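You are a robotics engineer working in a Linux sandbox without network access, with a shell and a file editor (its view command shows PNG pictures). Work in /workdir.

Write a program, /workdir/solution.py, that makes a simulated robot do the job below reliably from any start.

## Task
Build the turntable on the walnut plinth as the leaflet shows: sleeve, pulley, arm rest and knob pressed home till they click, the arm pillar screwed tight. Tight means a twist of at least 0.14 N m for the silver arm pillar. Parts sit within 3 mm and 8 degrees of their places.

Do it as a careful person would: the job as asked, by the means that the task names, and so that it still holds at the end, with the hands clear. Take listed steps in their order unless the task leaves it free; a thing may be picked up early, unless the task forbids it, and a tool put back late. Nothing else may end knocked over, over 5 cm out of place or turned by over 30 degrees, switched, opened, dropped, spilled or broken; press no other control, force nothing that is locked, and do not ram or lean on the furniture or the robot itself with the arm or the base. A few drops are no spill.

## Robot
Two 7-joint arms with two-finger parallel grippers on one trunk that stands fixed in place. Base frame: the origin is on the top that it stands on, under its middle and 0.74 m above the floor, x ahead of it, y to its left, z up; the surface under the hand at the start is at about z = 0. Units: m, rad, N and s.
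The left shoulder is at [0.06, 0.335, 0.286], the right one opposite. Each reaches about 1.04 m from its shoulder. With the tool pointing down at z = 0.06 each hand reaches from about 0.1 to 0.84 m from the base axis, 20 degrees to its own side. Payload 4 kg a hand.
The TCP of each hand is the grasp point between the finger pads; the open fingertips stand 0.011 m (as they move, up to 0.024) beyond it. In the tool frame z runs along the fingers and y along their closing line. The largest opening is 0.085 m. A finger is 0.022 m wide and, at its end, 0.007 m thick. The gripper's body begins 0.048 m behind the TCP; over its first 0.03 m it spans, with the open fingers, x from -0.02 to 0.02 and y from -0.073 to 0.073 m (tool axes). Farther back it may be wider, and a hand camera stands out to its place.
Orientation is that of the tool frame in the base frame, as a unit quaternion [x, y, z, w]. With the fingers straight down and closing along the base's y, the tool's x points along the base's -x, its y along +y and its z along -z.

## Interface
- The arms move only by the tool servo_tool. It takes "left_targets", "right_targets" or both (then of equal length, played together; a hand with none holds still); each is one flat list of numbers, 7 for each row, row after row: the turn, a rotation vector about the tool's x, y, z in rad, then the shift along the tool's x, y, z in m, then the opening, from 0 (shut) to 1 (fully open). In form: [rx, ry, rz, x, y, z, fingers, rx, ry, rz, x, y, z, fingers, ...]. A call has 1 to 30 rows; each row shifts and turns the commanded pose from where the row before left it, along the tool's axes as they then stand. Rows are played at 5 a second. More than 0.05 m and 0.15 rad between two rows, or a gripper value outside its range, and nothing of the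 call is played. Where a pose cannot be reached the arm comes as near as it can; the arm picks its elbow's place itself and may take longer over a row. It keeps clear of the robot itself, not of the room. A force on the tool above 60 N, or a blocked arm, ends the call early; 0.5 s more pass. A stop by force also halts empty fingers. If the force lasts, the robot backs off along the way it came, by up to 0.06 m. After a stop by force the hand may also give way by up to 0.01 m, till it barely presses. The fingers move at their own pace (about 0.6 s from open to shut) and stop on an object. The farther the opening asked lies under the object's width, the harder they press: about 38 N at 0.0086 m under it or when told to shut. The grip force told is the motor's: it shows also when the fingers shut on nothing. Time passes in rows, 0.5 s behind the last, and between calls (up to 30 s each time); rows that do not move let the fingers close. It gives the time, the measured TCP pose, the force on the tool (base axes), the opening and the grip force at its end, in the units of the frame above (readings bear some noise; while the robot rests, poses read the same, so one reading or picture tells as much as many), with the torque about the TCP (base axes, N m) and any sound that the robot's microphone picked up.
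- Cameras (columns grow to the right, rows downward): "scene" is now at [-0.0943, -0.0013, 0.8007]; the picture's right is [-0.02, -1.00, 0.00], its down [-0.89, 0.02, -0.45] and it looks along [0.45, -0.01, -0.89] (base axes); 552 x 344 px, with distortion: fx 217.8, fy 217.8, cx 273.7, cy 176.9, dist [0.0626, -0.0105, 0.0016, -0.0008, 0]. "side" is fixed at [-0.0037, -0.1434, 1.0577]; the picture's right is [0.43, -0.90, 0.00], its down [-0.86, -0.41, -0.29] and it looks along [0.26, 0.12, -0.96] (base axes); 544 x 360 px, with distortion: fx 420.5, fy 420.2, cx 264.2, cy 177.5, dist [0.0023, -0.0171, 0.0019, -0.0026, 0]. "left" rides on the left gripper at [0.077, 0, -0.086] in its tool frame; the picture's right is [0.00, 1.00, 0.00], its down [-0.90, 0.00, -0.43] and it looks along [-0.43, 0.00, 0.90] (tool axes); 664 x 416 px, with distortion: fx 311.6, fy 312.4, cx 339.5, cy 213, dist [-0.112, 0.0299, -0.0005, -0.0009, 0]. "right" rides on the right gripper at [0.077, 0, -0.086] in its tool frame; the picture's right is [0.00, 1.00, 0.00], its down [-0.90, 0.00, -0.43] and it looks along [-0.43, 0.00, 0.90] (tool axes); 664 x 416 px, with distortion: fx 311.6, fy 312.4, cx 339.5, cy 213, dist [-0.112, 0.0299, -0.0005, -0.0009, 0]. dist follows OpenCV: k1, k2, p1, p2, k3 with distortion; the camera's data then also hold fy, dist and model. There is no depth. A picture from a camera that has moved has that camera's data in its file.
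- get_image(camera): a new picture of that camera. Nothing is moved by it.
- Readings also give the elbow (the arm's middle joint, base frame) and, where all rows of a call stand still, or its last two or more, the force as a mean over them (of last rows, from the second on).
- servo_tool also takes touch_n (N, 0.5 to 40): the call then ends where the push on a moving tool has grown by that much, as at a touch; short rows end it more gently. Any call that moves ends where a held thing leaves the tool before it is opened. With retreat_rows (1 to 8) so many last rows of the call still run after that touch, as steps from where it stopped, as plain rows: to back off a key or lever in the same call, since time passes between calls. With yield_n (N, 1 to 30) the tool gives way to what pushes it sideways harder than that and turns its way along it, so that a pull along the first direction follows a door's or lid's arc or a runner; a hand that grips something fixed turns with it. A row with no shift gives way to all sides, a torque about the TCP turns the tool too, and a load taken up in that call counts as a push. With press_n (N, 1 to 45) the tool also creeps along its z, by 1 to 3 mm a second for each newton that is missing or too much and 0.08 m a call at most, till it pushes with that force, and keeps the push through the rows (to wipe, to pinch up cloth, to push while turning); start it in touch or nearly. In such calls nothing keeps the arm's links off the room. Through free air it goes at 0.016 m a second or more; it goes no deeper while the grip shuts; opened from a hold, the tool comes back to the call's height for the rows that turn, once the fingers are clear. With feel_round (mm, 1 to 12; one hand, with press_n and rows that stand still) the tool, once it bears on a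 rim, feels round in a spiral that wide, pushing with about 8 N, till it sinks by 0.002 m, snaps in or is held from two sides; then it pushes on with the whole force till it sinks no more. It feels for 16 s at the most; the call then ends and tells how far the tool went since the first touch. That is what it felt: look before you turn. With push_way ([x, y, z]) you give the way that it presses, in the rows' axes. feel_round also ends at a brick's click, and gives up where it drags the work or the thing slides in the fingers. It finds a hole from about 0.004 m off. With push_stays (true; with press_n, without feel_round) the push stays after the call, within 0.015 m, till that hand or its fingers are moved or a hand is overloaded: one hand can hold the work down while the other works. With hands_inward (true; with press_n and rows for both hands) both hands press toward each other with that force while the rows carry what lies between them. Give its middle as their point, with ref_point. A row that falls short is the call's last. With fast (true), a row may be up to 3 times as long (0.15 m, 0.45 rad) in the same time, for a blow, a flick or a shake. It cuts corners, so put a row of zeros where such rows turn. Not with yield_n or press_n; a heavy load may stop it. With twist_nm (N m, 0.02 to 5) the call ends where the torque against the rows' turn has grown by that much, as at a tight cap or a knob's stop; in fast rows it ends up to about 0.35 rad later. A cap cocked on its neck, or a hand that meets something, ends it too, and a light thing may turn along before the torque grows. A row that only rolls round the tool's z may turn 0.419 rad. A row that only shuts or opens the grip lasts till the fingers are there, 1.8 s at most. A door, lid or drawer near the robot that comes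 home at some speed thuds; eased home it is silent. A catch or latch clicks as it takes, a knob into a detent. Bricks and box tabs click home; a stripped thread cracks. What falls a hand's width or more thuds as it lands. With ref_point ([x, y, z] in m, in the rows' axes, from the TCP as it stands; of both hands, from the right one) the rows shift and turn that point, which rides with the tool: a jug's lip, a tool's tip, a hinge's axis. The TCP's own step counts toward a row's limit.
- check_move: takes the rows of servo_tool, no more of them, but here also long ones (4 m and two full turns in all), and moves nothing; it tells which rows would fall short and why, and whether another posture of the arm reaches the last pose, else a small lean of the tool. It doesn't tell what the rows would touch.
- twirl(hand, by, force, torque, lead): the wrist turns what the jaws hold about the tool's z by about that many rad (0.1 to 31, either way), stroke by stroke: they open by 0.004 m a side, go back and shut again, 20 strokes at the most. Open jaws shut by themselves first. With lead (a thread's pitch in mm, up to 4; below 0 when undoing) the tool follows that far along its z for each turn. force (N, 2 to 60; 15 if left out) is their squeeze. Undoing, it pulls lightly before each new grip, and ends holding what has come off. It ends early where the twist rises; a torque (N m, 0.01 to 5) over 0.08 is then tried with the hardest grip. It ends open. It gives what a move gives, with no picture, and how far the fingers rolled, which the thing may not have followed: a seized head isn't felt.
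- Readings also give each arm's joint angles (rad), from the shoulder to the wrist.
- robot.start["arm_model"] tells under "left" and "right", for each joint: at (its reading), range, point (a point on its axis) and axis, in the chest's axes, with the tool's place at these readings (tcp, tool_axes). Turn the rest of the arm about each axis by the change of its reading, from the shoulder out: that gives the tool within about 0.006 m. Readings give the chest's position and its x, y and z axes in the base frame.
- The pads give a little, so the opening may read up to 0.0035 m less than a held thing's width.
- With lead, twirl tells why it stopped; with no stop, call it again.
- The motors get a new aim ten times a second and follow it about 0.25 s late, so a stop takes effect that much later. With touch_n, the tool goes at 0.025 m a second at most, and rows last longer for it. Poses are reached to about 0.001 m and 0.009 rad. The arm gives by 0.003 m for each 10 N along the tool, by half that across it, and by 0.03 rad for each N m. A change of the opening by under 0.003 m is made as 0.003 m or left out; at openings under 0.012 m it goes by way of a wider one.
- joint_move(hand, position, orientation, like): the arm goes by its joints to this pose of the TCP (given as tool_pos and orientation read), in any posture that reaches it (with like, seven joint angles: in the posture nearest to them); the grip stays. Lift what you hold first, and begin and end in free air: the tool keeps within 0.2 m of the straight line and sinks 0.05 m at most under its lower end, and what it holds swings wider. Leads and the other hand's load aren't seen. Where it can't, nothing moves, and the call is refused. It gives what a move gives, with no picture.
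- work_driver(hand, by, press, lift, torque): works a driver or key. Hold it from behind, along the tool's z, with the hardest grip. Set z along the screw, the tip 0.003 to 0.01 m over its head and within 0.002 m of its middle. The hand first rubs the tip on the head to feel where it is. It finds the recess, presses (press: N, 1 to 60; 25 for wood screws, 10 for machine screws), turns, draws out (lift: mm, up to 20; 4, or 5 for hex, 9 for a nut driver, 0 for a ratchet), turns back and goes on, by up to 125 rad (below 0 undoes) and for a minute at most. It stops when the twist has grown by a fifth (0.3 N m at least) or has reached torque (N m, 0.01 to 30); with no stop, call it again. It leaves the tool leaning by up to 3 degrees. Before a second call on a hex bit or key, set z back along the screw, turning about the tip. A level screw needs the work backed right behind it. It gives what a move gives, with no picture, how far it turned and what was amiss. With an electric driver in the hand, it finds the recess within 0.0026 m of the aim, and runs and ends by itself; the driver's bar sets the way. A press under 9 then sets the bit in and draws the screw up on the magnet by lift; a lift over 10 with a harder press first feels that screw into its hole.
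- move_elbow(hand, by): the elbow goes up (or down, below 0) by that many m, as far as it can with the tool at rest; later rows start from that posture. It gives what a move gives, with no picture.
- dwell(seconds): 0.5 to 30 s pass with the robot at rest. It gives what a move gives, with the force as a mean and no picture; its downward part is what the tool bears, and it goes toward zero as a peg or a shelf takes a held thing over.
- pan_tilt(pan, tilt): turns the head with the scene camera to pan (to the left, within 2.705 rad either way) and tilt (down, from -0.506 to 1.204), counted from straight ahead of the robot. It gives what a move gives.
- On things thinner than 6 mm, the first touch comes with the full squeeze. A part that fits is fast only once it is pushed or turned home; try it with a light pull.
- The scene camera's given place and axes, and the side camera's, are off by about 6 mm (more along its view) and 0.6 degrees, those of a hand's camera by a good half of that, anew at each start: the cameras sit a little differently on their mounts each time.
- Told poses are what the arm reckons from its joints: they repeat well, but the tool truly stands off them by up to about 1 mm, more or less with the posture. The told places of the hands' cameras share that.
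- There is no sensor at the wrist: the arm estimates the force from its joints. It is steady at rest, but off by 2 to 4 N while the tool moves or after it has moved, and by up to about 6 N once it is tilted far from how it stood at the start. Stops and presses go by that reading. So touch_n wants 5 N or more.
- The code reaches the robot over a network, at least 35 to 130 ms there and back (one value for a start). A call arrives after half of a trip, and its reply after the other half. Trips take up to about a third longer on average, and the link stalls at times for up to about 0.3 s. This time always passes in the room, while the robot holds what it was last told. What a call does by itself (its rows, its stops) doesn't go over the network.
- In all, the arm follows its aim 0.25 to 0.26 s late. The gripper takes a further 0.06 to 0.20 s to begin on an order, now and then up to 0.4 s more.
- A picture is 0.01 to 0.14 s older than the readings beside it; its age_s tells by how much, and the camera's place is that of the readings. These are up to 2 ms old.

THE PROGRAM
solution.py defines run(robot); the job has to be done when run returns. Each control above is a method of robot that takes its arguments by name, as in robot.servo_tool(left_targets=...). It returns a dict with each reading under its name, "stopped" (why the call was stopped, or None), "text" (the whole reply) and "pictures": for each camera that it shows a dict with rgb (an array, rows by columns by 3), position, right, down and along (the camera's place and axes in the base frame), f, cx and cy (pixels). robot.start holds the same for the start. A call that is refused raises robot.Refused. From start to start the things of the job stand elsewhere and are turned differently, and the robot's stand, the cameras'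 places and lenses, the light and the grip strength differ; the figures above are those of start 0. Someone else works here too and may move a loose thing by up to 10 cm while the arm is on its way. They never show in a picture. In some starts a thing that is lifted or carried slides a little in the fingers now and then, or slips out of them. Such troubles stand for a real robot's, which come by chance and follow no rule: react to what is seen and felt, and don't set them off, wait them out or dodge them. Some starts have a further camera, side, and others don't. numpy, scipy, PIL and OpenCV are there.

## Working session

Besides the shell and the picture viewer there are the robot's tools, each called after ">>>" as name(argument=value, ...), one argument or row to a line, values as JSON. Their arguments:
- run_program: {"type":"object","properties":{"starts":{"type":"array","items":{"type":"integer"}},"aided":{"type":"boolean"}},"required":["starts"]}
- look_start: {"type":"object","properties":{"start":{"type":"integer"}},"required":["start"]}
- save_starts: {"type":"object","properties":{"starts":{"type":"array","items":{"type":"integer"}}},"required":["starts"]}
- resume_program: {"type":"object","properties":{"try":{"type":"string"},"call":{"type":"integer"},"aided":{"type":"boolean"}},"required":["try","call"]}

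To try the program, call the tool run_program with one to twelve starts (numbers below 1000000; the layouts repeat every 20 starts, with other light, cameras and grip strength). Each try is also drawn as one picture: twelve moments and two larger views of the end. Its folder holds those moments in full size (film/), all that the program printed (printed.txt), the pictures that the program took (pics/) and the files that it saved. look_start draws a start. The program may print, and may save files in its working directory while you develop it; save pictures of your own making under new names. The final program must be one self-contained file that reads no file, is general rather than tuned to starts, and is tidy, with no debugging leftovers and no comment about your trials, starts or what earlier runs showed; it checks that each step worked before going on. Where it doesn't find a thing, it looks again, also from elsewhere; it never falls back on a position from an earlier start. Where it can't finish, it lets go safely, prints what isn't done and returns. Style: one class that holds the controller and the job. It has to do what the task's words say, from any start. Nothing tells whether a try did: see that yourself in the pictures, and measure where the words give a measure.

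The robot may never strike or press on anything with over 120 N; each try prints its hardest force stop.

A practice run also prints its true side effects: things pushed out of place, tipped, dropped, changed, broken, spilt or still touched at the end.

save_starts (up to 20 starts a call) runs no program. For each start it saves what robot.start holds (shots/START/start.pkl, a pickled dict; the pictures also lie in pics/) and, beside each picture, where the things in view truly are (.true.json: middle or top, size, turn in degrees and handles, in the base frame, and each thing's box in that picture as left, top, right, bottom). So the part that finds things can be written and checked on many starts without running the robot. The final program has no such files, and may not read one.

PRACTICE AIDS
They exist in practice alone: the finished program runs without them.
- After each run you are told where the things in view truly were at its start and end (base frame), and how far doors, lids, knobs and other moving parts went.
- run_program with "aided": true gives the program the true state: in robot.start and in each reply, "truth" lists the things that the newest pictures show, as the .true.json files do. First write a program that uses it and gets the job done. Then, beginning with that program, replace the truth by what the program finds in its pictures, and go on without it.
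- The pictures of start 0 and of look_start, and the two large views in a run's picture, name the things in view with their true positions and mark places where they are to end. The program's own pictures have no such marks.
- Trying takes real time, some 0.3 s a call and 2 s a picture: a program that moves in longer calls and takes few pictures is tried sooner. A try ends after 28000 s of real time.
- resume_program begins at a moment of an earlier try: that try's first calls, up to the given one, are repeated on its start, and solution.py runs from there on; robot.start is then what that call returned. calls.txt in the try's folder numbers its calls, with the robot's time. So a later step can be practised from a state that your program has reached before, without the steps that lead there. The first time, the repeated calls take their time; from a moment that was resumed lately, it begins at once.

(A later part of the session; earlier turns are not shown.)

View /workdir/v/sc0.png

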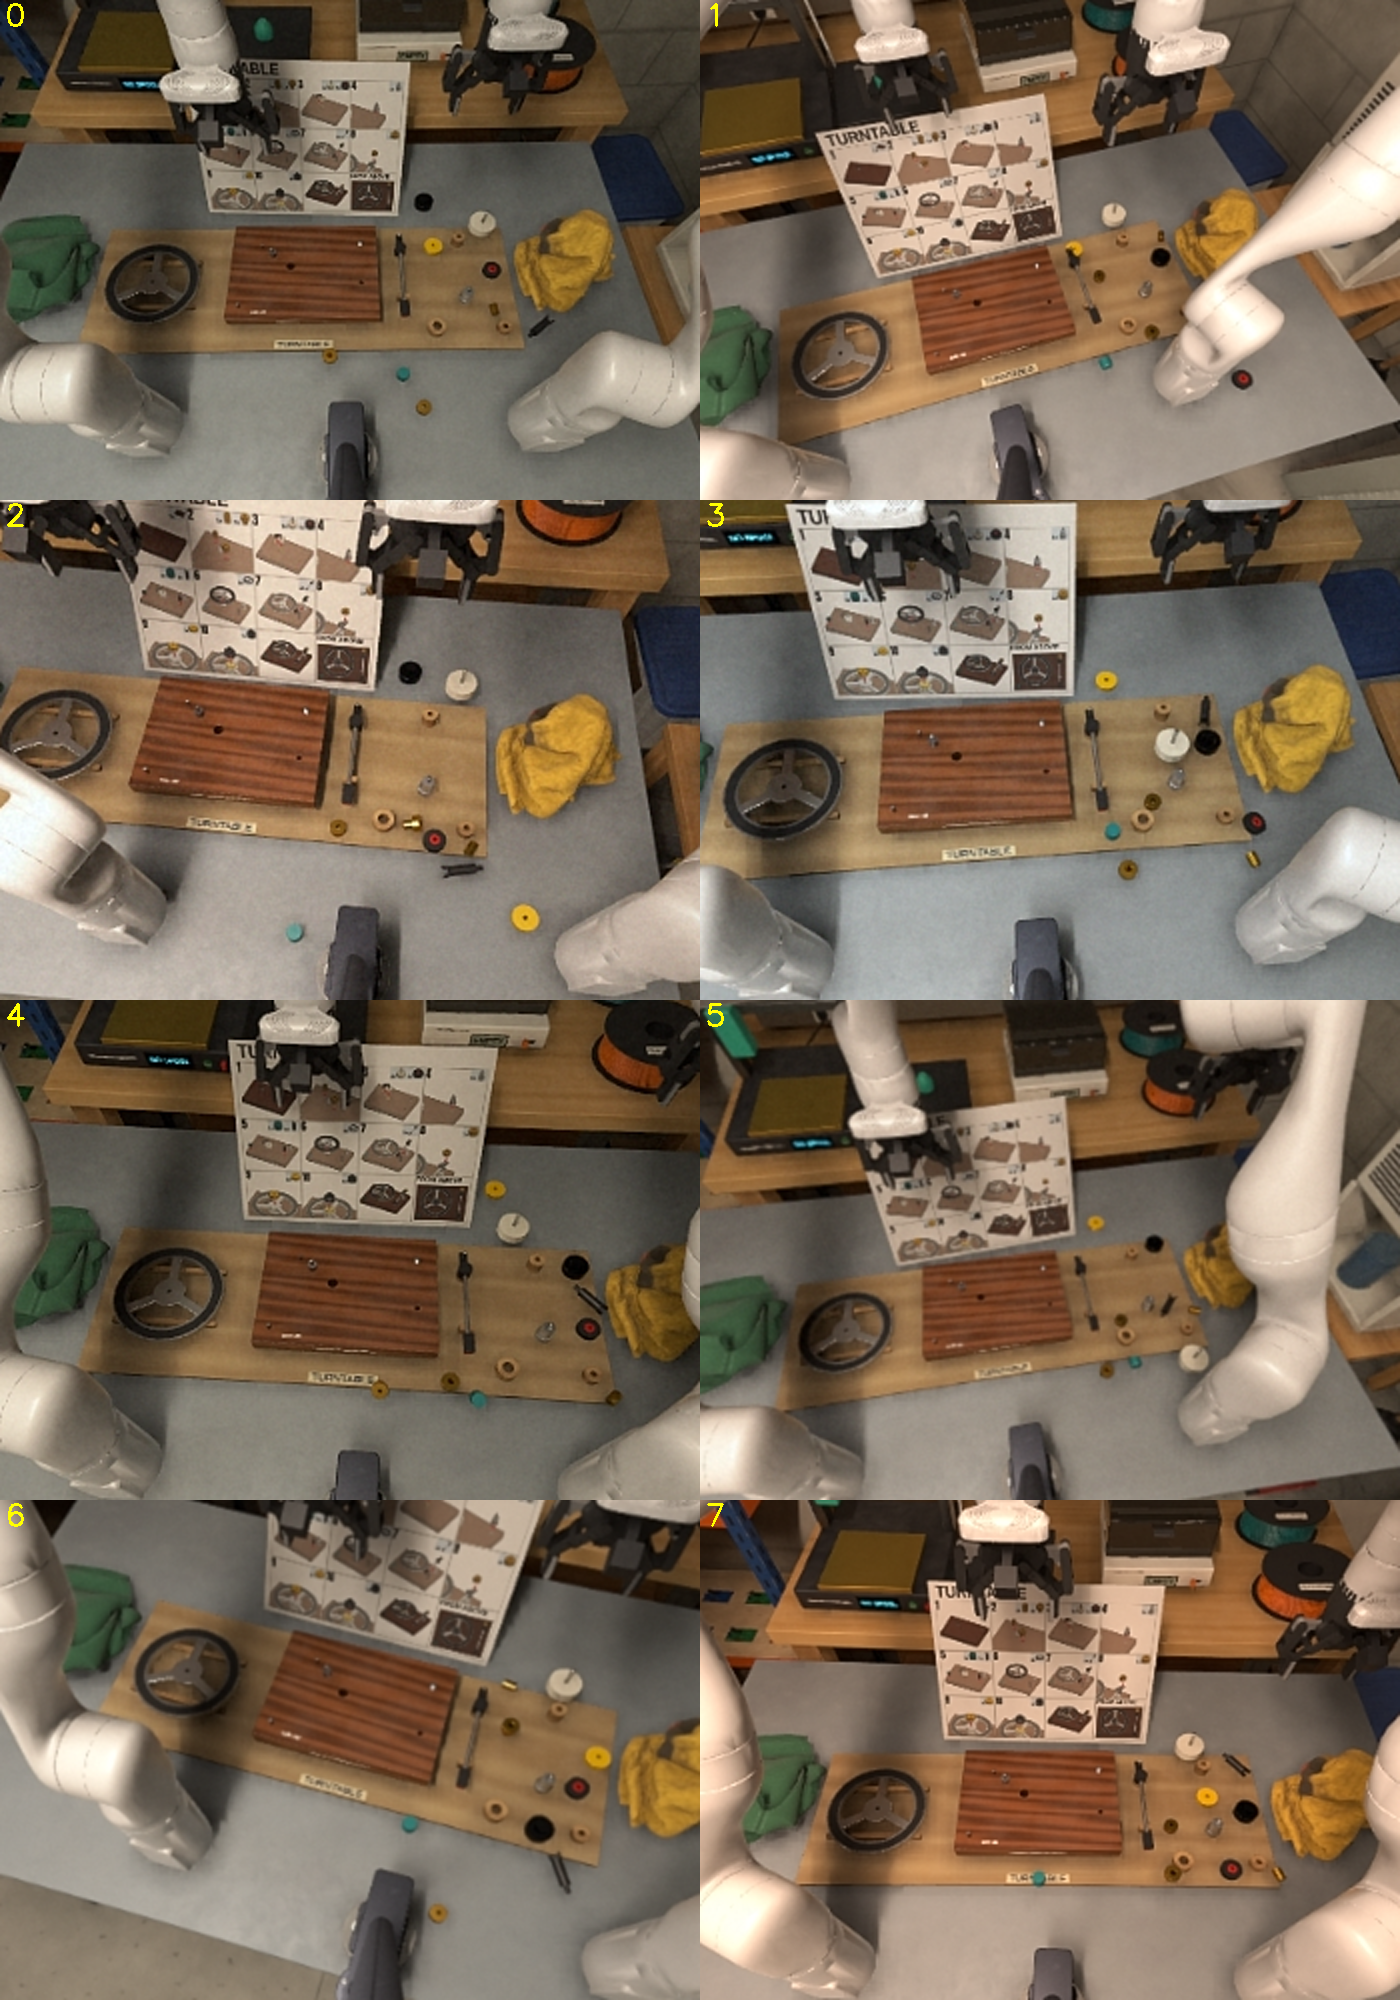

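```bash
cd /workdir; python3 -c "
import json,glob
from collections import defaultdict
D=defaultdict(list)
for s in range(20):
    T={}
    for f in glob.glob(f'shots/{s}/pics/*.true.json'):
        for t in json.load(open(f))['things']: T[t['name']]=t
    for n,t in T.items(): D[n].append((s,t))
for n,l in D.items():
    if len(l)>10:
        print(n)
        for s,t in l: print('  ',s,*t['centre'],'|',*t.get('size'),'|',t.get('yaw'),t.get('tilt'))
    else: print(n,[(s,t['centre']) for s,t in l])
"
```

```text
walnut plinth
   0 0.347 0.08 0.042 | 0.29 0.21 0.066 | -90.0 0
   1 0.297 -0.02 0.042 | 0.29 0.21 0.066 | -90.0 0
   2 0.347 0.23 0.042 | 0.29 0.21 0.066 | -90.0 0
   3 0.347 0.08 0.042 | 0.29 0.21 0.066 | -90.0 0
   4 0.347 0.03 0.042 | 0.29 0.21 0.066 | -90.0 0
   5 0.347 0.03 0.042 | 0.29 0.21 0.066 | -90.0 0
   6 0.347 0.13 0.042 | 0.29 0.21 0.066 | -90.0 0
   7 0.356 0.036 0.042 | 0.29 0.21 0.066 | -88.0 0
   8 0.347 0.08 0.042 | 0.29 0.21 0.066 | -90.0 0
   9 0.347 -0.02 0.042 | 0.29 0.21 0.066 | -90.0 0
   10 0.347 0.08 0.042 | 0.29 0.21 0.066 | -90.0 0
   11 0.297 -0.02 0.042 | 0.29 0.21 0.066 | -90.0 0
   12 0.347 0.03 0.042 | 0.29 0.21 0.066 | -90.0 0
   13 0.347 0.03 0.042 | 0.29 0.21 0.066 | -90.0 0
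   14 0.347 -0.07 0.042 | 0.29 0.21 0.066 | -90.0 0
   15 0.347 -0.07 0.042 | 0.29 0.21 0.066 | -90.0 0
   16 0.347 -0.27 0.042 | 0.29 0.21 0.066 | -90.0 0
   17 0.347 0.03 0.042 | 0.29 0.21 0.066 | -90.0 0
   18 0.347 0.13 0.042 | 0.29 0.21 0.066 | -90.0 0
   19 0.347 0.13 0.042 | 0.29 0.21 0.066 | -90.0 0
rubber idler wheel
   0 0.363 -0.302 0.015 | 0.035 0.035 0.012 | -78.0 0
   1 0.025 -0.447 0.006 | 0.035 0.035 0.012 | -13.0 0
   2 0.212 -0.107 0.015 | 0.035 0.035 0.012 | -16.0 0
   3 0.221 -0.348 0.012 | 0.035 0.035 0.012 | 55.0 22
   4 0.316 -0.363 0.015 | 0.035 0.035 0.012 | 17.0 0
   5 0.158 -0.438 0.006 | 0.035 0.035 0.012 | 36.0 0
   6 0.311 -0.242 0.015 | 0.035 0.035 0.012 | 89.0 0
   7 0.242 -0.305 0.015 | 0.035 0.035 0.012 | 148.0 0
   8 0.177 -0.436 0.006 | 0.035 0.035 0.012 | -173.0 0
   9 0.199 -0.436 0.015 | 0.035 0.035 0.012 | 59.0 0
   10 0.366 -0.281 0.015 | 0.035 0.035 0.012 | 103.0 0
   12 0.441 -0.223 0.015 | 0.035 0.035 0.012 | -66.0 0
   13 0.534 -0.242 0.006 | 0.035 0.035 0.012 | -117.0 0
   15 0.396 -0.396 0.015 | 0.035 0.035 0.012 | 117.0 0
   16 0.191 -0.731 0.006 | 0.035 0.035 0.012 | -131.0 0
   17 0.394 -0.351 0.015 | 0.035 0.035 0.012 | 10.0 0
   18 0.192 -0.352 0.006 | 0.035 0.035 0.012 | -77.0 0
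   19 0.489 -0.26 0.011 | 0.035 0.035 0.012 | 114.0 17
brass counterweight
   0 0.086 -0.139 0.006 | 0.026 0.025 0.012 | -73.0 0
   1 0.313 -0.259 0.015 | 0.026 0.025 0.012 | -43.0 0
   2 0.217 0.045 0.015 | 0.026 0.025 0.012 | 160.0 0
   3 0.268 -0.197 0.015 | 0.026 0.025 0.012 | 107.0 0
   4 0.19 -0.028 0.013 | 0.026 0.025 0.012 | -8.0 39
   5 0.275 -0.226 0.015 | 0.026 0.025 0.012 | -98.0 0
   6 0.058 -0.076 0.006 | 0.026 0.025 0.012 | 139.0 0
   7 0.323 -0.209 0.015 | 0.026 0.025 0.012 | 106.0 0
   8 0.201 -0.123 0.015 | 0.026 0.025 0.012 | 31.0 0
   9 0.209 -0.231 0.015 | 0.026 0.025 0.012 | 130.0 0
   10 0.207 0.02 0.015 | 0.026 0.025 0.012 | 34.0 0
   11 0.32 -0.275 0.015 | 0.026 0.025 0.012 | -90.0 0
   12 0.372 -0.246 0.015 | 0.026 0.025 0.012 | -113.0 0
   13 0.37 -0.225 0.015 | 0.026 0.025 0.012 | -90.0 0
   14 0.081 -0.211 0.006 | 0.026 0.025 0.012 | -158.0 0
   15 0.37 -0.325 0.015 | 0.026 0.025 0.012 | -90.0 0
   16 0.344 -0.526 0.015 | 0.026 0.025 0.012 | -148.0 0
   17 0.124 -0.128 0.006 | 0.026 0.025 0.012 | 92.0 0
   18 0.204 0.006 0.015 | 0.026 0.025 0.012 | -26.0 0
   19 0.095 -0.044 0.006 | 0.026 0.025 0.012 | 84.0 0
yellow singles adapter
   0 0.422 -0.188 0.014 | 0.038 0.036 0.01 | -131.0 0
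   1 0.395 -0.228 0.014 | 0.038 0.036 0.01 | -33.0 0
   2 0.107 -0.243 0.005 | 0.038 0.036 0.01 | -23.0 0
   3 0.519 -0.155 0.005 | 0.038 0.036 0.01 | -87.0 0
   4 0.609 -0.236 0.005 | 0.038 0.036 0.01 | -156.0 0
   5 0.548 -0.233 0.005 | 0.038 0.036 0.01 | -91.0 0
   6 0.373 -0.266 0.014 | 0.038 0.036 0.01 | -4.0 0
   7 0.389 -0.283 0.014 | 0.038 0.036 0.01 | -88.0 0
   8 0.421 -0.309 0.014 | 0.038 0.036 0.01 | 177.0 0
   9 0.296 -0.419 0.014 | 0.038 0.036 0.01 | -133.0 0
   10 0.178 -0.424 0.005 | 0.038 0.036 0.01 | 97.0 0
   11 0.408 -0.217 0.014 | 0.038 0.036 0.01 | -168.0 0
   12 0.61 -0.292 0.005 | 0.038 0.036 0.01 | -115.0 0
   13 0.626 -0.267 0.005 | 0.038 0.036 0.01 | -47.0 0
   14 0.474 -0.454 0.014 | 0.038 0.036 0.01 | -105.0 0
   15 0.479 -0.32 0.012 | 0.038 0.036 0.01 | -66.0 25
   16 0.029 -0.555 0.005 | 0.038 0.036 0.01 | 97.0 0
   17 0.496 -0.384 0.005 | 0.038 0.036 0.01 | 96.0 0
   18 0.471 -0.095 0.014 | 0.038 0.036 0.01 | 58.0 0
   19 0.348 -0.273 0.014 | 0.038 0.036 0.01 | -18.0 0
black record weight
   0 0.546 -0.18 0.014 | 0.042 0.04 0.028 | -45.0 0
   1 0.32 -0.405 0.023 | 0.042 0.04 0.028 | -90.0 0
   2 0.538 -0.052 0.014 | 0.042 0.04 0.028 | 115.0 0
   3 0.37 -0.305 0.023 | 0.042 0.04 0.028 | -90.0 0
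   4 0.433 -0.358 0.023 | 0.042 0.04 0.028 | -165.0 0
   5 0.456 -0.351 0.023 | 0.042 0.04 0.028 | 8.0 0
   6 0.225 -0.195 0.023 | 0.042 0.04 0.028 | 41.0 0
   7 0.359 -0.35 0.023 | 0.042 0.04 0.028 | 165.0 0
   8 0.645 -0.168 0.014 | 0.042 0.04 0.028 | 125.0 0
   9 0.38 -0.421 0.023 | 0.042 0.04 0.028 | 74.0 0
   10 0.467 -0.314 0.023 | 0.042 0.04 0.028 | 159.0 0
   11 0.186 -0.366 0.023 | 0.042 0.04 0.028 | 32.0 0
   12 0.247 -0.317 0.023 | 0.042 0.04 0.028 | 96.0 0
   13 0.364 -0.323 0.023 | 0.042 0.04 0.028 | -15.0 0
   14 0.37 -0.455 0.023 | 0.042 0.04 0.028 | -90.0 0
   16 0.442 -0.653 0.023 | 0.042 0.04 0.028 | 88.0 0
   17 0.117 -0.415 0.014 | 0.042 0.04 0.028 | -89.0 0
   18 0.291 -0.274 0.023 | 0.042 0.04 0.028 | 161.0 0
   19 0.085 -0.237 0.014 | 0.042 0.04 0.028 | 141.0 0
cream drive hub
   0 0.46 -0.289 0.046 | 0.052 0.052 0.074 | -136.0 0
   1 0.45 -0.341 0.037 | 0.052 0.052 0.074 | -141.0 0
   2 0.501 -0.141 0.037 | 0.052 0.052 0.074 | 171.0 0
   3 0.355 -0.238 0.046 | 0.052 0.052 0.074 | 80.0 0
   4 0.5 -0.254 0.037 | 0.052 0.052 0.074 | 12.0 0
   5 0.164 -0.339 0.037 | 0.052 0.052 0.074 | 131.0 0
   6 0.484 -0.191 0.037 | 0.052 0.052 0.074 | 113.0 0
   7 0.488 -0.255 0.046 | 0.052 0.052 0.074 | -53.0 0
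   8 0.382 -0.23 0.038 | 0.052 0.052 0.074 | -25.0 44
   9 0.488 -0.352 0.037 | 0.052 0.052 0.074 | 82.0 0
   10 0.427 -0.201 0.046 | 0.052 0.052 0.074 | -40.0 0
   11 0.473 -0.294 0.037 | 0.052 0.052 0.074 | 117.0 0
   12 0.435 -0.29 0.048 | 0.052 0.052 0.074 | -90.0 0
   13 0.424 -0.237 0.038 | 0.052 0.052 0.074 | 2.0 44
   14 0.466 -0.34 0.046 | 0.052 0.052 0.074 | -157.0 0
   15 0.549 -0.403 0.023 | 0.052 0.052 0.074 | -107.0 124
   16 0.466 -0.545 0.038 | 0.052 0.052 0.074 | -33.0 44
   17 0.501 -0.281 0.037 | 0.052 0.052 0.074 | 119.0 0
   18 0.503 -0.211 0.037 | 0.052 0.052 0.074 | -173.0 0
   19 0.523 -0.137 0.023 | 0.052 0.052 0.074 | -142.0 124
spoked platter
   0 0.335 0.38 0.022 | 0.18 0.177 0.01 | -90.0 0
   1 0.285 0.28 0.022 | 0.18 0.177 0.01 | -90.0 0
   2 0.335 0.53 0.022 | 0.18 0.177 0.01 | -90.0 0
   3 0.335 0.38 0.022 | 0.18 0.177 0.01 | -90.0 0
   4 0.335 0.33 0.022 | 0.18 0.177 0.01 | -90.0 0
   5 0.335 0.33 0.022 | 0.18 0.177 0.01 | -90.0 0
   6 0.335 0.43 0.022 | 0.18 0.177 0.01 | -90.0 0
   7 0.334 0.336 0.022 | 0.18 0.177 0.01 | -88.0 0
   8 0.335 0.38 0.022 | 0.18 0.177 0.01 | -90.0 0
   9 0.335 0.28 0.022 | 0.18 0.177 0.01 | -90.0 0
   10 0.335 0.38 0.022 | 0.18 0.177 0.01 | -90.0 0
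   11 0.285 0.28 0.022 | 0.18 0.177 0.01 | -90.0 0
   12 0.335 0.33 0.022 | 0.18 0.177 0.01 | -90.0 0
   13 0.335 0.33 0.022 | 0.18 0.177 0.01 | -90.0 0
   14 0.335 0.23 0.022 | 0.18 0.177 0.01 | -90.0 0
   15 0.335 0.23 0.022 | 0.18 0.177 0.01 | -90.0 0
   16 0.335 0.03 0.022 | 0.18 0.177 0.01 | -90.0 0
   17 0.335 0.33 0.022 | 0.18 0.177 0.01 | -90.0 0
   18 0.335 0.43 0.022 | 0.18 0.177 0.01 | -90.0 0
   19 0.335 0.43 0.022 | 0.18 0.177 0.01 | -90.0 0
tonearm
   0 0.349 -0.115 0.033 | 0.024 0.192 0.024 | -90.0 0
   1 0.299 -0.215 0.033 | 0.024 0.192 0.024 | -90.0 0
   2 0.349 0.035 0.033 | 0.024 0.192 0.024 | -90.0 0
   3 0.349 -0.115 0.033 | 0.024 0.192 0.024 | -90.0 0
   4 0.349 -0.165 0.033 | 0.024 0.192 0.024 | -90.0 0
   5 0.349 -0.165 0.033 | 0.024 0.192 0.024 | -90.0 0
   6 0.349 -0.065 0.033 | 0.024 0.192 0.024 | -90.0 0
   7 0.364 -0.158 0.033 | 0.024 0.192 0.024 | -88.0 0
   8 0.349 -0.115 0.033 | 0.024 0.192 0.024 | -90.0 0
   9 0.349 -0.215 0.033 | 0.024 0.192 0.024 | -90.0 0
   10 0.349 -0.115 0.033 | 0.024 0.192 0.024 | -90.0 0
   11 0.299 -0.215 0.033 | 0.024 0.192 0.024 | -90.0 0
   12 0.349 -0.165 0.033 | 0.024 0.192 0.024 | -90.0 0
   13 0.349 -0.165 0.033 | 0.024 0.192 0.024 | -90.0 0
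   14 0.349 -0.265 0.033 | 0.024 0.192 0.024 | -90.0 0
   15 0.349 -0.265 0.033 | 0.024 0.192 0.024 | -90.0 0
   16 0.349 -0.465 0.033 | 0.024 0.192 0.024 | -90.0 0
   17 0.349 -0.165 0.033 | 0.024 0.192 0.024 | -90.0 0
   18 0.349 -0.065 0.033 | 0.024 0.192 0.024 | -90.0 0
   19 0.349 -0.065 0.033 | 0.024 0.192 0.024 | -90.0 0
brass bearing sleeve
   0 0.178 0.029 0.014 | 0.028 0.027 0.027 | 92.0 0
   1 0.155 -0.311 0.023 | 0.028 0.027 0.027 | 100.0 0
   2 0.233 -0.071 0.021 | 0.028 0.027 0.027 | -42.0 70
   3 0.157 -0.141 0.014 | 0.028 0.027 0.027 | -115.0 0
   4 0.203 -0.134 0.023 | 0.028 0.027 0.027 | -171.0 0
   5 0.169 -0.17 0.014 | 0.028 0.027 0.027 | -46.0 0
   6 0.382 -0.12 0.023 | 0.028 0.027 0.027 | -43.0 0
   7 0.224 -0.199 0.023 | 0.028 0.027 0.027 | -47.0 0
   8 0.209 0.046 0.023 | 0.028 0.027 0.027 | 125.0 0
   9 0.199 -0.095 0.023 | 0.028 0.027 0.027 | 78.0 0
   10 0.169 -0.205 0.012 | 0.028 0.027 0.027 | -144.0 70
   11 0.107 -0.245 0.014 | 0.028 0.027 0.027 | 42.0 0
   12 0.162 -0.169 0.014 | 0.028 0.027 0.027 | 52.0 0
   13 0.201 -0.03 0.023 | 0.028 0.027 0.027 | -51.0 0
   14 0.16 -0.218 0.014 | 0.028 0.027 0.027 | 154.0 0
   15 0.214 -0.306 0.023 | 0.028 0.027 0.027 | 170.0 6
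   16 0.131 -0.237 0.014 | 0.028 0.027 0.027 | -177.0 180
   17 0.181 -0.211 0.014 | 0.028 0.027 0.027 | 85.0 0
   18 0.17 -0.048 0.014 | 0.028 0.027 0.027 | 83.0 0
   19 0.205 -0.071 0.023 | 0.028 0.027 0.027 | 165.0 0
brass motor pulley
   0 0.273 -0.292 0.017 | 0.016 0.015 0.021 | -88.0 90
   1 0.373 -0.429 0.017 | 0.016 0.015 0.021 | -114.0 90
   2 0.203 -0.163 0.017 | 0.016 0.015 0.021 | 61.0 90
   3 0.164 -0.334 0.008 | 0.016 0.015 0.021 | -76.0 90
   4 0.2 -0.381 0.017 | 0.016 0.015 0.021 | -138.0 90
   5 0.274 -0.385 0.017 | 0.016 0.015 0.021 | -21.0 90
   6 0.47 -0.106 0.017 | 0.016 0.015 0.021 | -9.0 90
   7 0.237 -0.385 0.017 | 0.016 0.015 0.021 | 108.0 90
   8 0.258 -0.263 0.017 | 0.016 0.015 0.021 | 77.0 90
   9 0.505 -0.284 0.008 | 0.016 0.015 0.021 | 19.0 90
   10 0.49 -0.106 0.008 | 0.016 0.015 0.021 | -8.0 90
   11 0.451 -0.141 0.008 | 0.016 0.015 0.021 | -10.0 90
   12 0.16 -0.377 0.008 | 0.016 0.015 0.021 | -179.0 90
   13 0.169 -0.278 0.008 | 0.016 0.015 0.021 | 135.0 90
   14 0.204 -0.394 0.017 | 0.016 0.015 0.021 | -141.0 90
   15 0.182 -0.384 0.008 | 0.016 0.015 0.021 | 5.0 90
   16 0.51 -0.566 0.008 | 0.016 0.015 0.021 | 32.0 90
   17 0.4 -0.405 0.012 | 0.016 0.015 0.021 | 9.0 172
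   18 0.386 -0.212 0.017 | 0.016 0.015 0.021 | 1.0 90
   19 0.489 -0.012 0.008 | 0.016 0.015 0.021 | 47.0 90
black arm rest
   0 0.239 -0.376 0.008 | 0.018 0.016 0.062 | 38.0 90
   1 0.163 -0.46 0.011 | 0.018 0.016 0.062 | -3.0 97
   2 0.171 -0.152 0.008 | 0.018 0.016 0.062 | -168.0 90
   3 0.433 -0.314 0.017 | 0.018 0.016 0.062 | -106.0 90
   4 0.372 -0.373 0.017 | 0.018 0.016 0.062 | -48.0 90
   5 0.293 -0.333 0.017 | 0.018 0.016 0.062 | 50.0 90
   6 0.169 -0.239 0.008 | 0.018 0.016 0.062 | 118.0 89
   7 0.467 -0.348 0.017 | 0.018 0.016 0.062 | -51.0 90
   8 0.469 -0.168 0.017 | 0.018 0.016 0.062 | -60.0 90
   9 0.49 -0.258 0.013 | 0.018 0.016 0.062 | -102.0 74
   10 0.526 -0.181 0.008 | 0.018 0.016 0.062 | -34.0 90
   11 0.412 -0.404 0.017 | 0.018 0.016 0.062 | -20.0 90
   12 0.293 -0.358 0.017 | 0.018 0.016 0.062 | 26.0 90
   13 0.163 -0.376 0.008 | 0.018 0.016 0.062 | 116.0 90
   14 0.271 -0.47 0.017 | 0.018 0.016 0.062 | -74.0 90
   15 0.449 -0.475 0.017 | 0.018 0.016 0.062 | -124.0 90
   16 0.232 -0.584 0.017 | 0.018 0.016 0.062 | -89.0 90
   17 0.361 -0.292 0.017 | 0.018 0.016 0.062 | -50.0 90
   18 0.158 -0.257 0.008 | 0.018 0.016 0.062 | 12.0 90
   19 0.238 -0.311 0.01 | 0.018 0.016 0.062 | -23.0 97
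teal speed knob
   0 0.146 -0.106 0.009 | 0.024 0.024 0.018 | -118.0 0
   1 0.125 -0.206 0.012 | 0.024 0.024 0.018 | 93.0 89
   2 0.05 0.09 0.009 | 0.024 0.024 0.018 | 166.0 0
   3 0.221 -0.127 0.018 | 0.024 0.024 0.018 | -160.0 0
   4 0.185 -0.178 0.014 | 0.024 0.024 0.018 | -94.0 31
   5 0.181 -0.232 0.012 | 0.024 0.024 0.018 | -83.0 89
   6 0.179 -0.003 0.009 | 0.024 0.024 0.018 | -22.0 0
   7 0.211 0.03 0.018 | 0.024 0.024 0.018 | -15.0 0
   8 0.329 -0.185 0.018 | 0.024 0.024 0.018 | 39.0 0
   9 0.14 -0.153 0.009 | 0.024 0.024 0.018 | -148.0 0
   10 0.177 -0.116 0.012 | 0.024 0.024 0.018 | 99.0 89
   11 0.276 -0.29 0.018 | 0.024 0.024 0.018 | -80.0 0
   12 0.213 -0.179 0.018 | 0.024 0.024 0.018 | 150.0 0
   13 0.166 -0.13 0.009 | 0.024 0.024 0.018 | 142.0 0
   14 0.279 -0.328 0.018 | 0.024 0.024 0.018 | 25.0 0
   15 0.085 -0.242 0.009 | 0.024 0.024 0.018 | -175.0 0
   16 0.051 -0.435 0.009 | 0.024 0.024 0.018 | -65.0 0
   17 0.208 -0.154 0.018 | 0.024 0.024 0.018 | 149.0 0
   18 0.106 -0.082 0.009 | 0.024 0.024 0.018 | 144.0 0
   19 0.21 0.018 0.018 | 0.024 0.024 0.018 | -178.0 0
silver arm pillar
   0 0.3 -0.24 0.033 | 0.026 0.025 0.048 | -90.0 0
   1 0.25 -0.34 0.033 | 0.026 0.025 0.048 | -90.0 0
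   2 0.3 -0.09 0.033 | 0.026 0.025 0.048 | -90.0 0
   3 0.3 -0.24 0.033 | 0.026 0.025 0.048 | -90.0 0
   4 0.3 -0.29 0.033 | 0.026 0.025 0.048 | -90.0 0
   5 0.3 -0.29 0.033 | 0.026 0.025 0.048 | -90.0 0
   6 0.3 -0.19 0.033 | 0.026 0.025 0.048 | -90.0 0
   7 0.319 -0.285 0.033 | 0.026 0.025 0.048 | -88.0 0
   8 0.3 -0.24 0.033 | 0.026 0.025 0.048 | -90.0 0
   9 0.3 -0.34 0.033 | 0.026 0.025 0.048 | -90.0 0
   10 0.3 -0.24 0.033 | 0.026 0.025 0.048 | -90.0 0
   11 0.25 -0.34 0.033 | 0.026 0.025 0.048 | -90.0 0
   12 0.3 -0.29 0.033 | 0.026 0.025 0.048 | -90.0 0
   13 0.3 -0.29 0.033 | 0.026 0.025 0.048 | -90.0 0
   14 0.3 -0.39 0.033 | 0.026 0.025 0.048 | -90.0 0
   15 0.3 -0.39 0.033 | 0.026 0.025 0.048 | -90.0 0
   16 0.3 -0.59 0.033 | 0.026 0.025 0.048 | -90.0 0
   17 0.3 -0.29 0.033 | 0.026 0.025 0.048 | -90.0 0
   18 0.3 -0.19 0.033 | 0.026 0.025 0.048 | -90.0 0
   19 0.3 -0.19 0.033 | 0.026 0.025 0.048 | -90.0 0
turntable leaflet
   0 0.613 0.087 0.133 | 0.42 0.193 0.265 | -92.0 0
   1 0.544 -0.007 0.133 | 0.42 0.193 0.265 | -91.0 0
   2 0.59 0.219 0.133 | 0.42 0.193 0.265 | -90.0 0
   3 0.6 0.111 0.133 | 0.42 0.193 0.265 | -93.0 0
   4 0.609 0.028 0.133 | 0.42 0.193 0.265 | -89.0 0
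   5 0.605 0.038 0.133 | 0.42 0.193 0.265 | -86.0 0
   6 0.607 0.146 0.133 | 0.42 0.193 0.265 | -91.0 0
   7 0.614 0.034 0.133 | 0.42 0.193 0.265 | -90.0 0
   8 0.595 0.094 0.133 | 0.42 0.193 0.265 | -91.0 0
   9 0.6 -0.012 0.133 | 0.42 0.193 0.265 | -90.0 0
   10 0.617 0.089 0.133 | 0.42 0.193 0.265 | -90.0 0
   11 0.56 -0.007 0.133 | 0.42 0.193 0.265 | -92.0 0
   12 0.604 0.021 0.133 | 0.42 0.193 0.265 | -92.0 0
   13 0.604 0.052 0.133 | 0.42 0.193 0.265 | -89.0 0
   14 0.606 -0.046 0.133 | 0.42 0.193 0.265 | -93.0 0
   15 0.598 -0.064 0.133 | 0.42 0.193 0.265 | -91.0 0
   16 0.599 -0.287 0.133 | 0.42 0.193 0.265 | -87.0 0
   17 0.607 0.02 0.133 | 0.42 0.193 0.265 | -87.0 0
   18 0.616 0.114 0.133 | 0.42 0.193 0.265 | -90.0 0
   19 0.61 0.13 0.133 | 0.42 0.193 0.265 | -90.0 0
turntable project board
   0 0.335 0.08 0.017 | 0.84 0.28 0.033 | -90.0 0
   2 0.335 0.23 0.017 | 0.84 0.28 0.033 | -90.0 0
   3 0.335 0.08 0.017 | 0.84 0.28 0.033 | -90.0 0
   4 0.335 0.03 0.017 | 0.84 0.28 0.033 | -90.0 0
   5 0.335 0.03 0.017 | 0.84 0.28 0.033 | -90.0 0
   6 0.335 0.13 0.017 | 0.84 0.28 0.033 | -90.0 0
   7 0.344 0.036 0.017 | 0.84 0.28 0.033 | -88.0 0
   8 0.335 0.08 0.017 | 0.84 0.28 0.033 | -90.0 0
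   9 0.335 -0.02 0.017 | 0.84 0.28 0.033 | -90.0 0
   10 0.335 0.08 0.017 | 0.84 0.28 0.033 | -90.0 0
   11 0.285 -0.02 0.017 | 0.84 0.28 0.033 | -90.0 0
   12 0.335 0.03 0.017 | 0.84 0.28 0.033 | -90.0 0
   13 0.335 0.03 0.017 | 0.84 0.28 0.033 | -90.0 0
   14 0.335 -0.07 0.017 | 0.84 0.28 0.033 | -90.0 0
   15 0.335 -0.07 0.017 | 0.84 0.28 0.033 | -90.0 0
   16 0.335 -0.27 0.017 | 0.84 0.28 0.033 | -90.0 0
   17 0.335 0.03 0.017 | 0.84 0.28 0.033 | -90.0 0
   18 0.335 0.13 0.017 | 0.84 0.28 0.033 | -90.0 0
   19 0.335 0.13 0.017 | 0.84 0.28 0.033 | -90.0 0
yellow t-shirtTraceback (most recent call last):
  File "<string>", line 13, in <module>
    for s,t in l: print('  ',s,*t['centre'],'|',*t.get('size'),'|',t.get('yaw'),t.get('tilt'))
                  ~~~~~^^^^^^^^^^^^^^^^^^^^^^^^^^^^^^^^^^^^^^^^^^^^^^^^^^^^^^^^^^^^^^^^^^^^^^^
TypeError: Value after * must be an iterable, not NoneType
```

```bash
cd /workdir
cat > lib0.py <<'EOF'
import numpy as np, cv2, pickle, time
from scipy.spatial.transform import Rotation as Rot
DOWN=np.array([[-1.,0,0],[0,1,0],[0,0,-1]])
def Rz(a): return Rot.from_rotvec([0,0,a]).as_matrix()
def Ry(a): return Rot.from_rotvec([0,a,0]).as_matrix()
def Rx(a): return Rot.from_rotvec([a,0,0]).as_matrix()
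CAM=np.array([0.077,0,-0.086])
class B:
    def __init__(s,robot):
        s.r=robot; s.last=robot.start; s.g={h:min(1,robot.start[h+'_grip_width']/0.085) for h in('left','right')}
        s.truth={}
        s.upd(robot.start); s.shots=[]
    def upd(s,o):
        if 'left_tool_pos' in o or 'right_tool_pos' in o: s.last={**s.last,**o}
        for t in (o.get('truth') or []):
            if isinstance(t,dict): s.truth[t['name']]=t
        return o
    def pose(s,h):
        return np.array(s.last[h+'_tool_pos']),Rot.from_quat(s.last[h+'_orientation']).as_matrix()
    def rows(s,h,p,R,g,step=0.04,ang=0.13,n=None):
        p0,R0=s.pose(h)
        rv=Rot.from_matrix(R0.T@R).as_rotvec()
        n=n or max(1,int(np.ceil(max(np.linalg.norm(p-p0)/step,np.linalg.norm(rv)/ang))))
        out=[]
        for i in range(n):
            Ri=R0@Rot.from_rotvec(rv*i/n).as_matrix()
            out.append([*(rv/n),*(Ri.T@(p-p0)/n),g])
        return out
    def move(s,h,p,R=None,g=None,step=0.04,ang=0.13,**k):
        if g is not None: s.g[h]=g
        if R is None: R=s.pose(h)[1]
        rows=s.rows(h,np.array(p,float),R,s.g[h],step,ang)
        for i in range(0,len(rows),30):
            o=s.upd(s.r.servo_tool(**{h+'_targets':[float(x) for r in rows[i:i+30] for x in r]},**k))
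            if o['stopped']: print('stopped',o['stopped']); break
        return o
    def grip(s,h,g,n=1):
        s.g[h]=g
        return s.upd(s.r.servo_tool(**{h+'_targets':[0,0,0,0,0,0,g]*n}))
    def pic(s,h,tag=''):
        o=s.upd(s.r.get_image(camera=h))
        p=dict(o['pictures'][h]); p['tag']=tag; p['cam']=h
        if h in('left','right'): p['tp'],p['tR']=s.pose(h)
        p['truth']=o.get('truth')
        s.shots.append(p); return p
    def save(s):
        pickle.dump(s.shots,open('shots.pkl','wb'))
    def look(s,h,tgt,d,yaw=0,tilt=0,tag='',up=0.0):
        R=Rz(yaw)@Ry(-tilt)@DOWN
        al=R@np.array([-0.43,0,0.9028])
        c=np.array(tgt)-al*d
        s.move(h,c-R@CAM,R)
        p,R1=s.pose(h)
        print(tag,'err',np.round(p-(c-R@CAM),4),np.round(Rot.from_matrix(R.T@R1).as_rotvec(),4),s.last['time_s'])
        return s.pic(h,tag)
EOF
cp lib0.py solution.py; cat >> solution.py <<'EOF'
def run(robot):
    b=B(robot)
    print(robot.start.keys()); print(str(robot.start.get('truth'))[:500])
    c=np.array([0.613,0.087,0.133]); u=np.array([0.193,0,0.265]); u/=np.linalg.norm(u)
    b.move('right',[0.4,-0.4,0.3])
    for v in (0.11,0.02,-0.07):
        for y in (0.15,0.05,-0.05,-0.15)[::(1 if v!=0.02 else -1)]:
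            b.look('left',c+u*(v-0.02)+[0,y,0],0.15,0,0.5 if v>0 else 0.35,tag='leaf')
    o=b.move('left',[0.35,0.3,0.3],DOWN)
    print(o['text']); print(o.keys()); print(o['pictures'].keys())
    b.save()
EOF
```

```text
(no output)
```

>>> run_program(
  starts=[0],
  aided=true,
)

```text
start 0: the program ran to its end; ended at 21 s after 26 calls; force stops 0; side effects: none; picture: runs/002_start0/film.png
truly, at the start (base frame, m): walnut plinth middle [0.347, 0.08, 0.042], turned -90.0 degrees; rubber idler wheel middle [0.363, -0.302, 0.015], turned -78.0 degrees; brass counterweight middle [0.086, -0.139, 0.006], turned -73.0 degrees; yellow singles adapter middle [0.422, -0.188, 0.014], turned -131.0 degrees; black record weight middle [0.546, -0.18, 0.014], turned -45.0 degrees; cream drive hub middle [0.46, -0.289, 0.046], turned -136.0 degrees; spoked platter middle [0.335, 0.38, 0.022], turned -90.0 degrees; tonearm middle [0.349, -0.115, 0.033], turned -90.0 degrees; brass bearing sleeve middle [0.178, 0.029, 0.014], turned 92.0 degrees; brass motor pulley middle [0.273, -0.292, 0.017], turned -88.0 degrees; black arm rest middle [0.239, -0.376, 0.008], turned 38.0 degrees; teal speed knob middle [0.146, -0.106, 0.009], turned -118.0 degrees; silver arm pillar middle [0.3, -0.24, 0.033], turned -90.0 degrees; turntable leaflet middle [0.613, 0.087, 0.133], turned -92.0 degrees; turntable project board middle [0.335, 0.08, 0.017], turned -90.0 degrees; yellow t-shirt middle [0.384, -0.45, 0.035], its own corners (two of the hem, then the upper outer ends) [[0.303, -0.445, 0.002], [0.379, -0.427, 0.001], [0.4, -0.548, 0.001], [0.323, -0.377, 0.003]], the middle of its top edge [0.476, -0.503, 0.002], 17% lying open
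truly, at the end (base frame, m): walnut plinth middle [0.347, 0.08, 0.042], turned -90.0 degrees; rubber idler wheel middle [0.363, -0.302, 0.015], turned -78.0 degrees; brass counterweight middle [0.086, -0.139, 0.006], turned -73.0 degrees; yellow singles adapter middle [0.422, -0.188, 0.014], turned -131.0 degrees; black record weight middle [0.546, -0.18, 0.014], turned -45.0 degrees; cream drive hub middle [0.46, -0.289, 0.046], turned -136.0 degrees; spoked platter middle [0.335, 0.38, 0.022], turned -90.0 degrees; tonearm middle [0.349, -0.115, 0.033], turned -90.0 degrees; brass bearing sleeve middle [0.178, 0.029, 0.014], turned 92.0 degrees; brass motor pulley middle [0.273, -0.292, 0.017], turned -88.0 degrees; black arm rest middle [0.239, -0.376, 0.008], turned 38.0 degrees; teal speed knob middle [0.146, -0.106, 0.009], turned -118.0 degrees; silver arm pillar middle [0.3, -0.24, 0.033], turned -90.0 degrees; yellow t-shirt middle [0.384, -0.45, 0.035], its own corners (two of the hem, then the upper outer ends) [[0.303, -0.445, 0.002], [0.379, -0.427, 0.001], [0.4, -0.548, 0.001], [0.323, -0.377, 0.003]], the middle of its top edge [0.476, -0.503, 0.002], 17% lying open; turntable project board middle [0.335, 0.08, 0.017], turned -90.0 degrees; turntable leaflet middle [0.63, 0.082, 0.133], turned -92.0 degrees
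truly, parts that move: filament printer start key slides from 0 (shut) to 3 (open) mm: -0 at the start, -0 to -0 on the way, -0 at the end; filament printer power switch slides from 0 (shut) to 14 (open) mm: 0 at the start, 0 to 0 on the way, 0 at the end
ot_top_z': [0.009, 0.075]}, {'name': 'rubber idler wheel', 'centre': [0.363, -0.302, 0.015], 'size': [0.035, 0.035, 0.012], 'yaw': -78.0, 'tilt': 0, 'foot_top_z': [0.009, 0.021]}, {'name': 'brass counterweight', 'centre': [0.086, -0.139, 0.006], 'size': [0.026, 0.025, 0.012], 'yaw': -73.0, 'tilt': 0, 'foot_top_z': [0.0, 0.012]}, {'name': 'yellow singles adapter', 'centre': [0.422, 
leaf err [ 0.0003 -0.0001  0.0012] [ 0.0019  0.0071 -0.0005] 3.5
leaf err [-0.0005  0.0002 -0.0011] [ 0.0019 -0.0055 -0.0005] 5.4
leaf err [ 0.0006 -0.0002 -0.    ] [-0.0073 -0.003   0.0039] 6.8
leaf err [-0.0003 -0.0002  0.0001] [ 0.0019  0.0008 -0.0005] 8.1
leaf err [0.0005 0.0011 0.001 ] [ 0.0039 -0.0055 -0.001 ] 9.3
leaf err [-0.0005 -0.0015 -0.0008] [-0.0034  0.0052  0.0029] 11.2
leaf err [-0.0011 -0.0006 -0.0005] [ 0.0024 -0.003  -0.0068] 12.4
leaf err [0.0001 0.001  0.0003] [ 0.0024 -0.003   0.0014] 13.6
leaf err [-0.      0.0003  0.0002] [-0.0059  0.0023  0.001 ] 14.8
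leaf err [ 0.0005  0.0002 -0.0003] [-0.0039  0.0042  0.0007] 16.0
leaf err [-0.0005 -0.0007  0.0009] [ 0.0016 -0.0017 -0.0023] 17.2
leaf err [-0.0002 -0.0006  0.0001] [-0.0007  0.0003 -0.0039] 18.4
time_s: 21.4
left_tool_pos: [0.3515, 0.3023, 0.2996]
left_orientation: [0.004, 1.0, -0.001, 0.002]
left_contact_force: [0.8, 0.4, 0.4]
left_wrist_torque: [0.16, 0.08, 0.02]
left_grip_width: 0.0852
left_finger_force: 0.0
left_joint angles: [-0.241, -0.01, -0.323, 1.895, -0.005, 1.25, 3.067]
left_elbow: [0.0531, 0.3338, 0.7069]
right_tool_pos: [0.4004, -0.3997, 0.2993]
right_orientation: [0.0, 1.0, 0.001, 0.0]
right_contact_force: [0.8, -0.4, 0.2]
right_wrist_torque: [-0.06, 0.23, 0.13]
right_grip_width: 0.0852
right_finger_force: 0.0
right_joint angles: [-1.19, 0.339, -1.29, 1.738, 0.333, 1.319, 2.972]
right_elbow: [0.1, -0.4581, 0.6851]
left joints allow a turn about the tool's z of: [0.0, -6.109]
chest position: [0.0001, -0.0, 0.2859]
chest axes: [[1.0, 0.0, 0.0], [0.0, 1.0, 0.0], [0.0, 0.0, 1.0]]
head pan, tilt: [-0.019, 1.1]
dict_keys(['stopped', 'text', 'time_s', 'left_tool_pos', 'left_orientation', 'left_contact_force', 'left_wrist_torque', 'left_grip_width', 'left_finger_force', 'left_joint angles', 'left_elbow', 'right_tool_pos', 'right_orientation', 'right_contact_force', 'right_wrist_torque', 'right_grip_width', 'right_finger_force', 'right_joint angles', 'right_elbow', "left joints allow a turn about the tool's z of", 'chest position', 'chest axes', 'head pan, tilt', 'truth', 'pictures'])
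dict_keys([])
```

```bash
cd /workdir; ls runs/002_start0 runs/002_start0/*/ | head -70 | tr '\n' ' '; cat runs/002_start0/calls.txt | head -5; python3 -c "
import pickle,cv2,numpy as np
S=pickle.load(open('runs/002_start0/shots.pkl','rb'))
ims=[s['rgb'][::-1,::-1,::-1] for s in S]
cv2.imwrite('v/a.png',np.vstack([np.hstack(ims[i:i+2]) for i in (0,2,4)]))
cv2.imwrite('v/b.png',np.vstack([np.hstack(ims[i:i+2]) for i in (6,8,10)]))
"
```

```text
runs/002_start0: calls.txt film film.png pics printed.txt shots.pkl solution.py  runs/002_start0/film/: 00_0s.png 01_0s.png 02_5s.png 03_5s.png 04_5s.png 05_11s.png 06_11s.png 07_17s.png 08_17s.png 09_17s.png 10_21s.png 11_21s.png  runs/002_start0/pics/: 000_left.json 000_left.png 000_right.json 000_right.png 000_scene.json 000_scene.png 000_side.json 000_side.png 003_left.json 003_left.png 006_left.json 006_left.png 008_left.json 008_left.png 010_left.json 010_left.png 012_left.json 012_left.png 015_left.json 015_left.png 017_left.json 017_left.png 019_left.json 019_left.png 021_left.json 021_left.png 023_left.json 023_left.png 026_left.json 026_left.png 028_left.json 028_left.png 1 1.7 s servo_tool
2 3.5 s servo_tool
3 3.5 s get_image
4 5.4 s servo_tool
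5 5.5 s get_image
```

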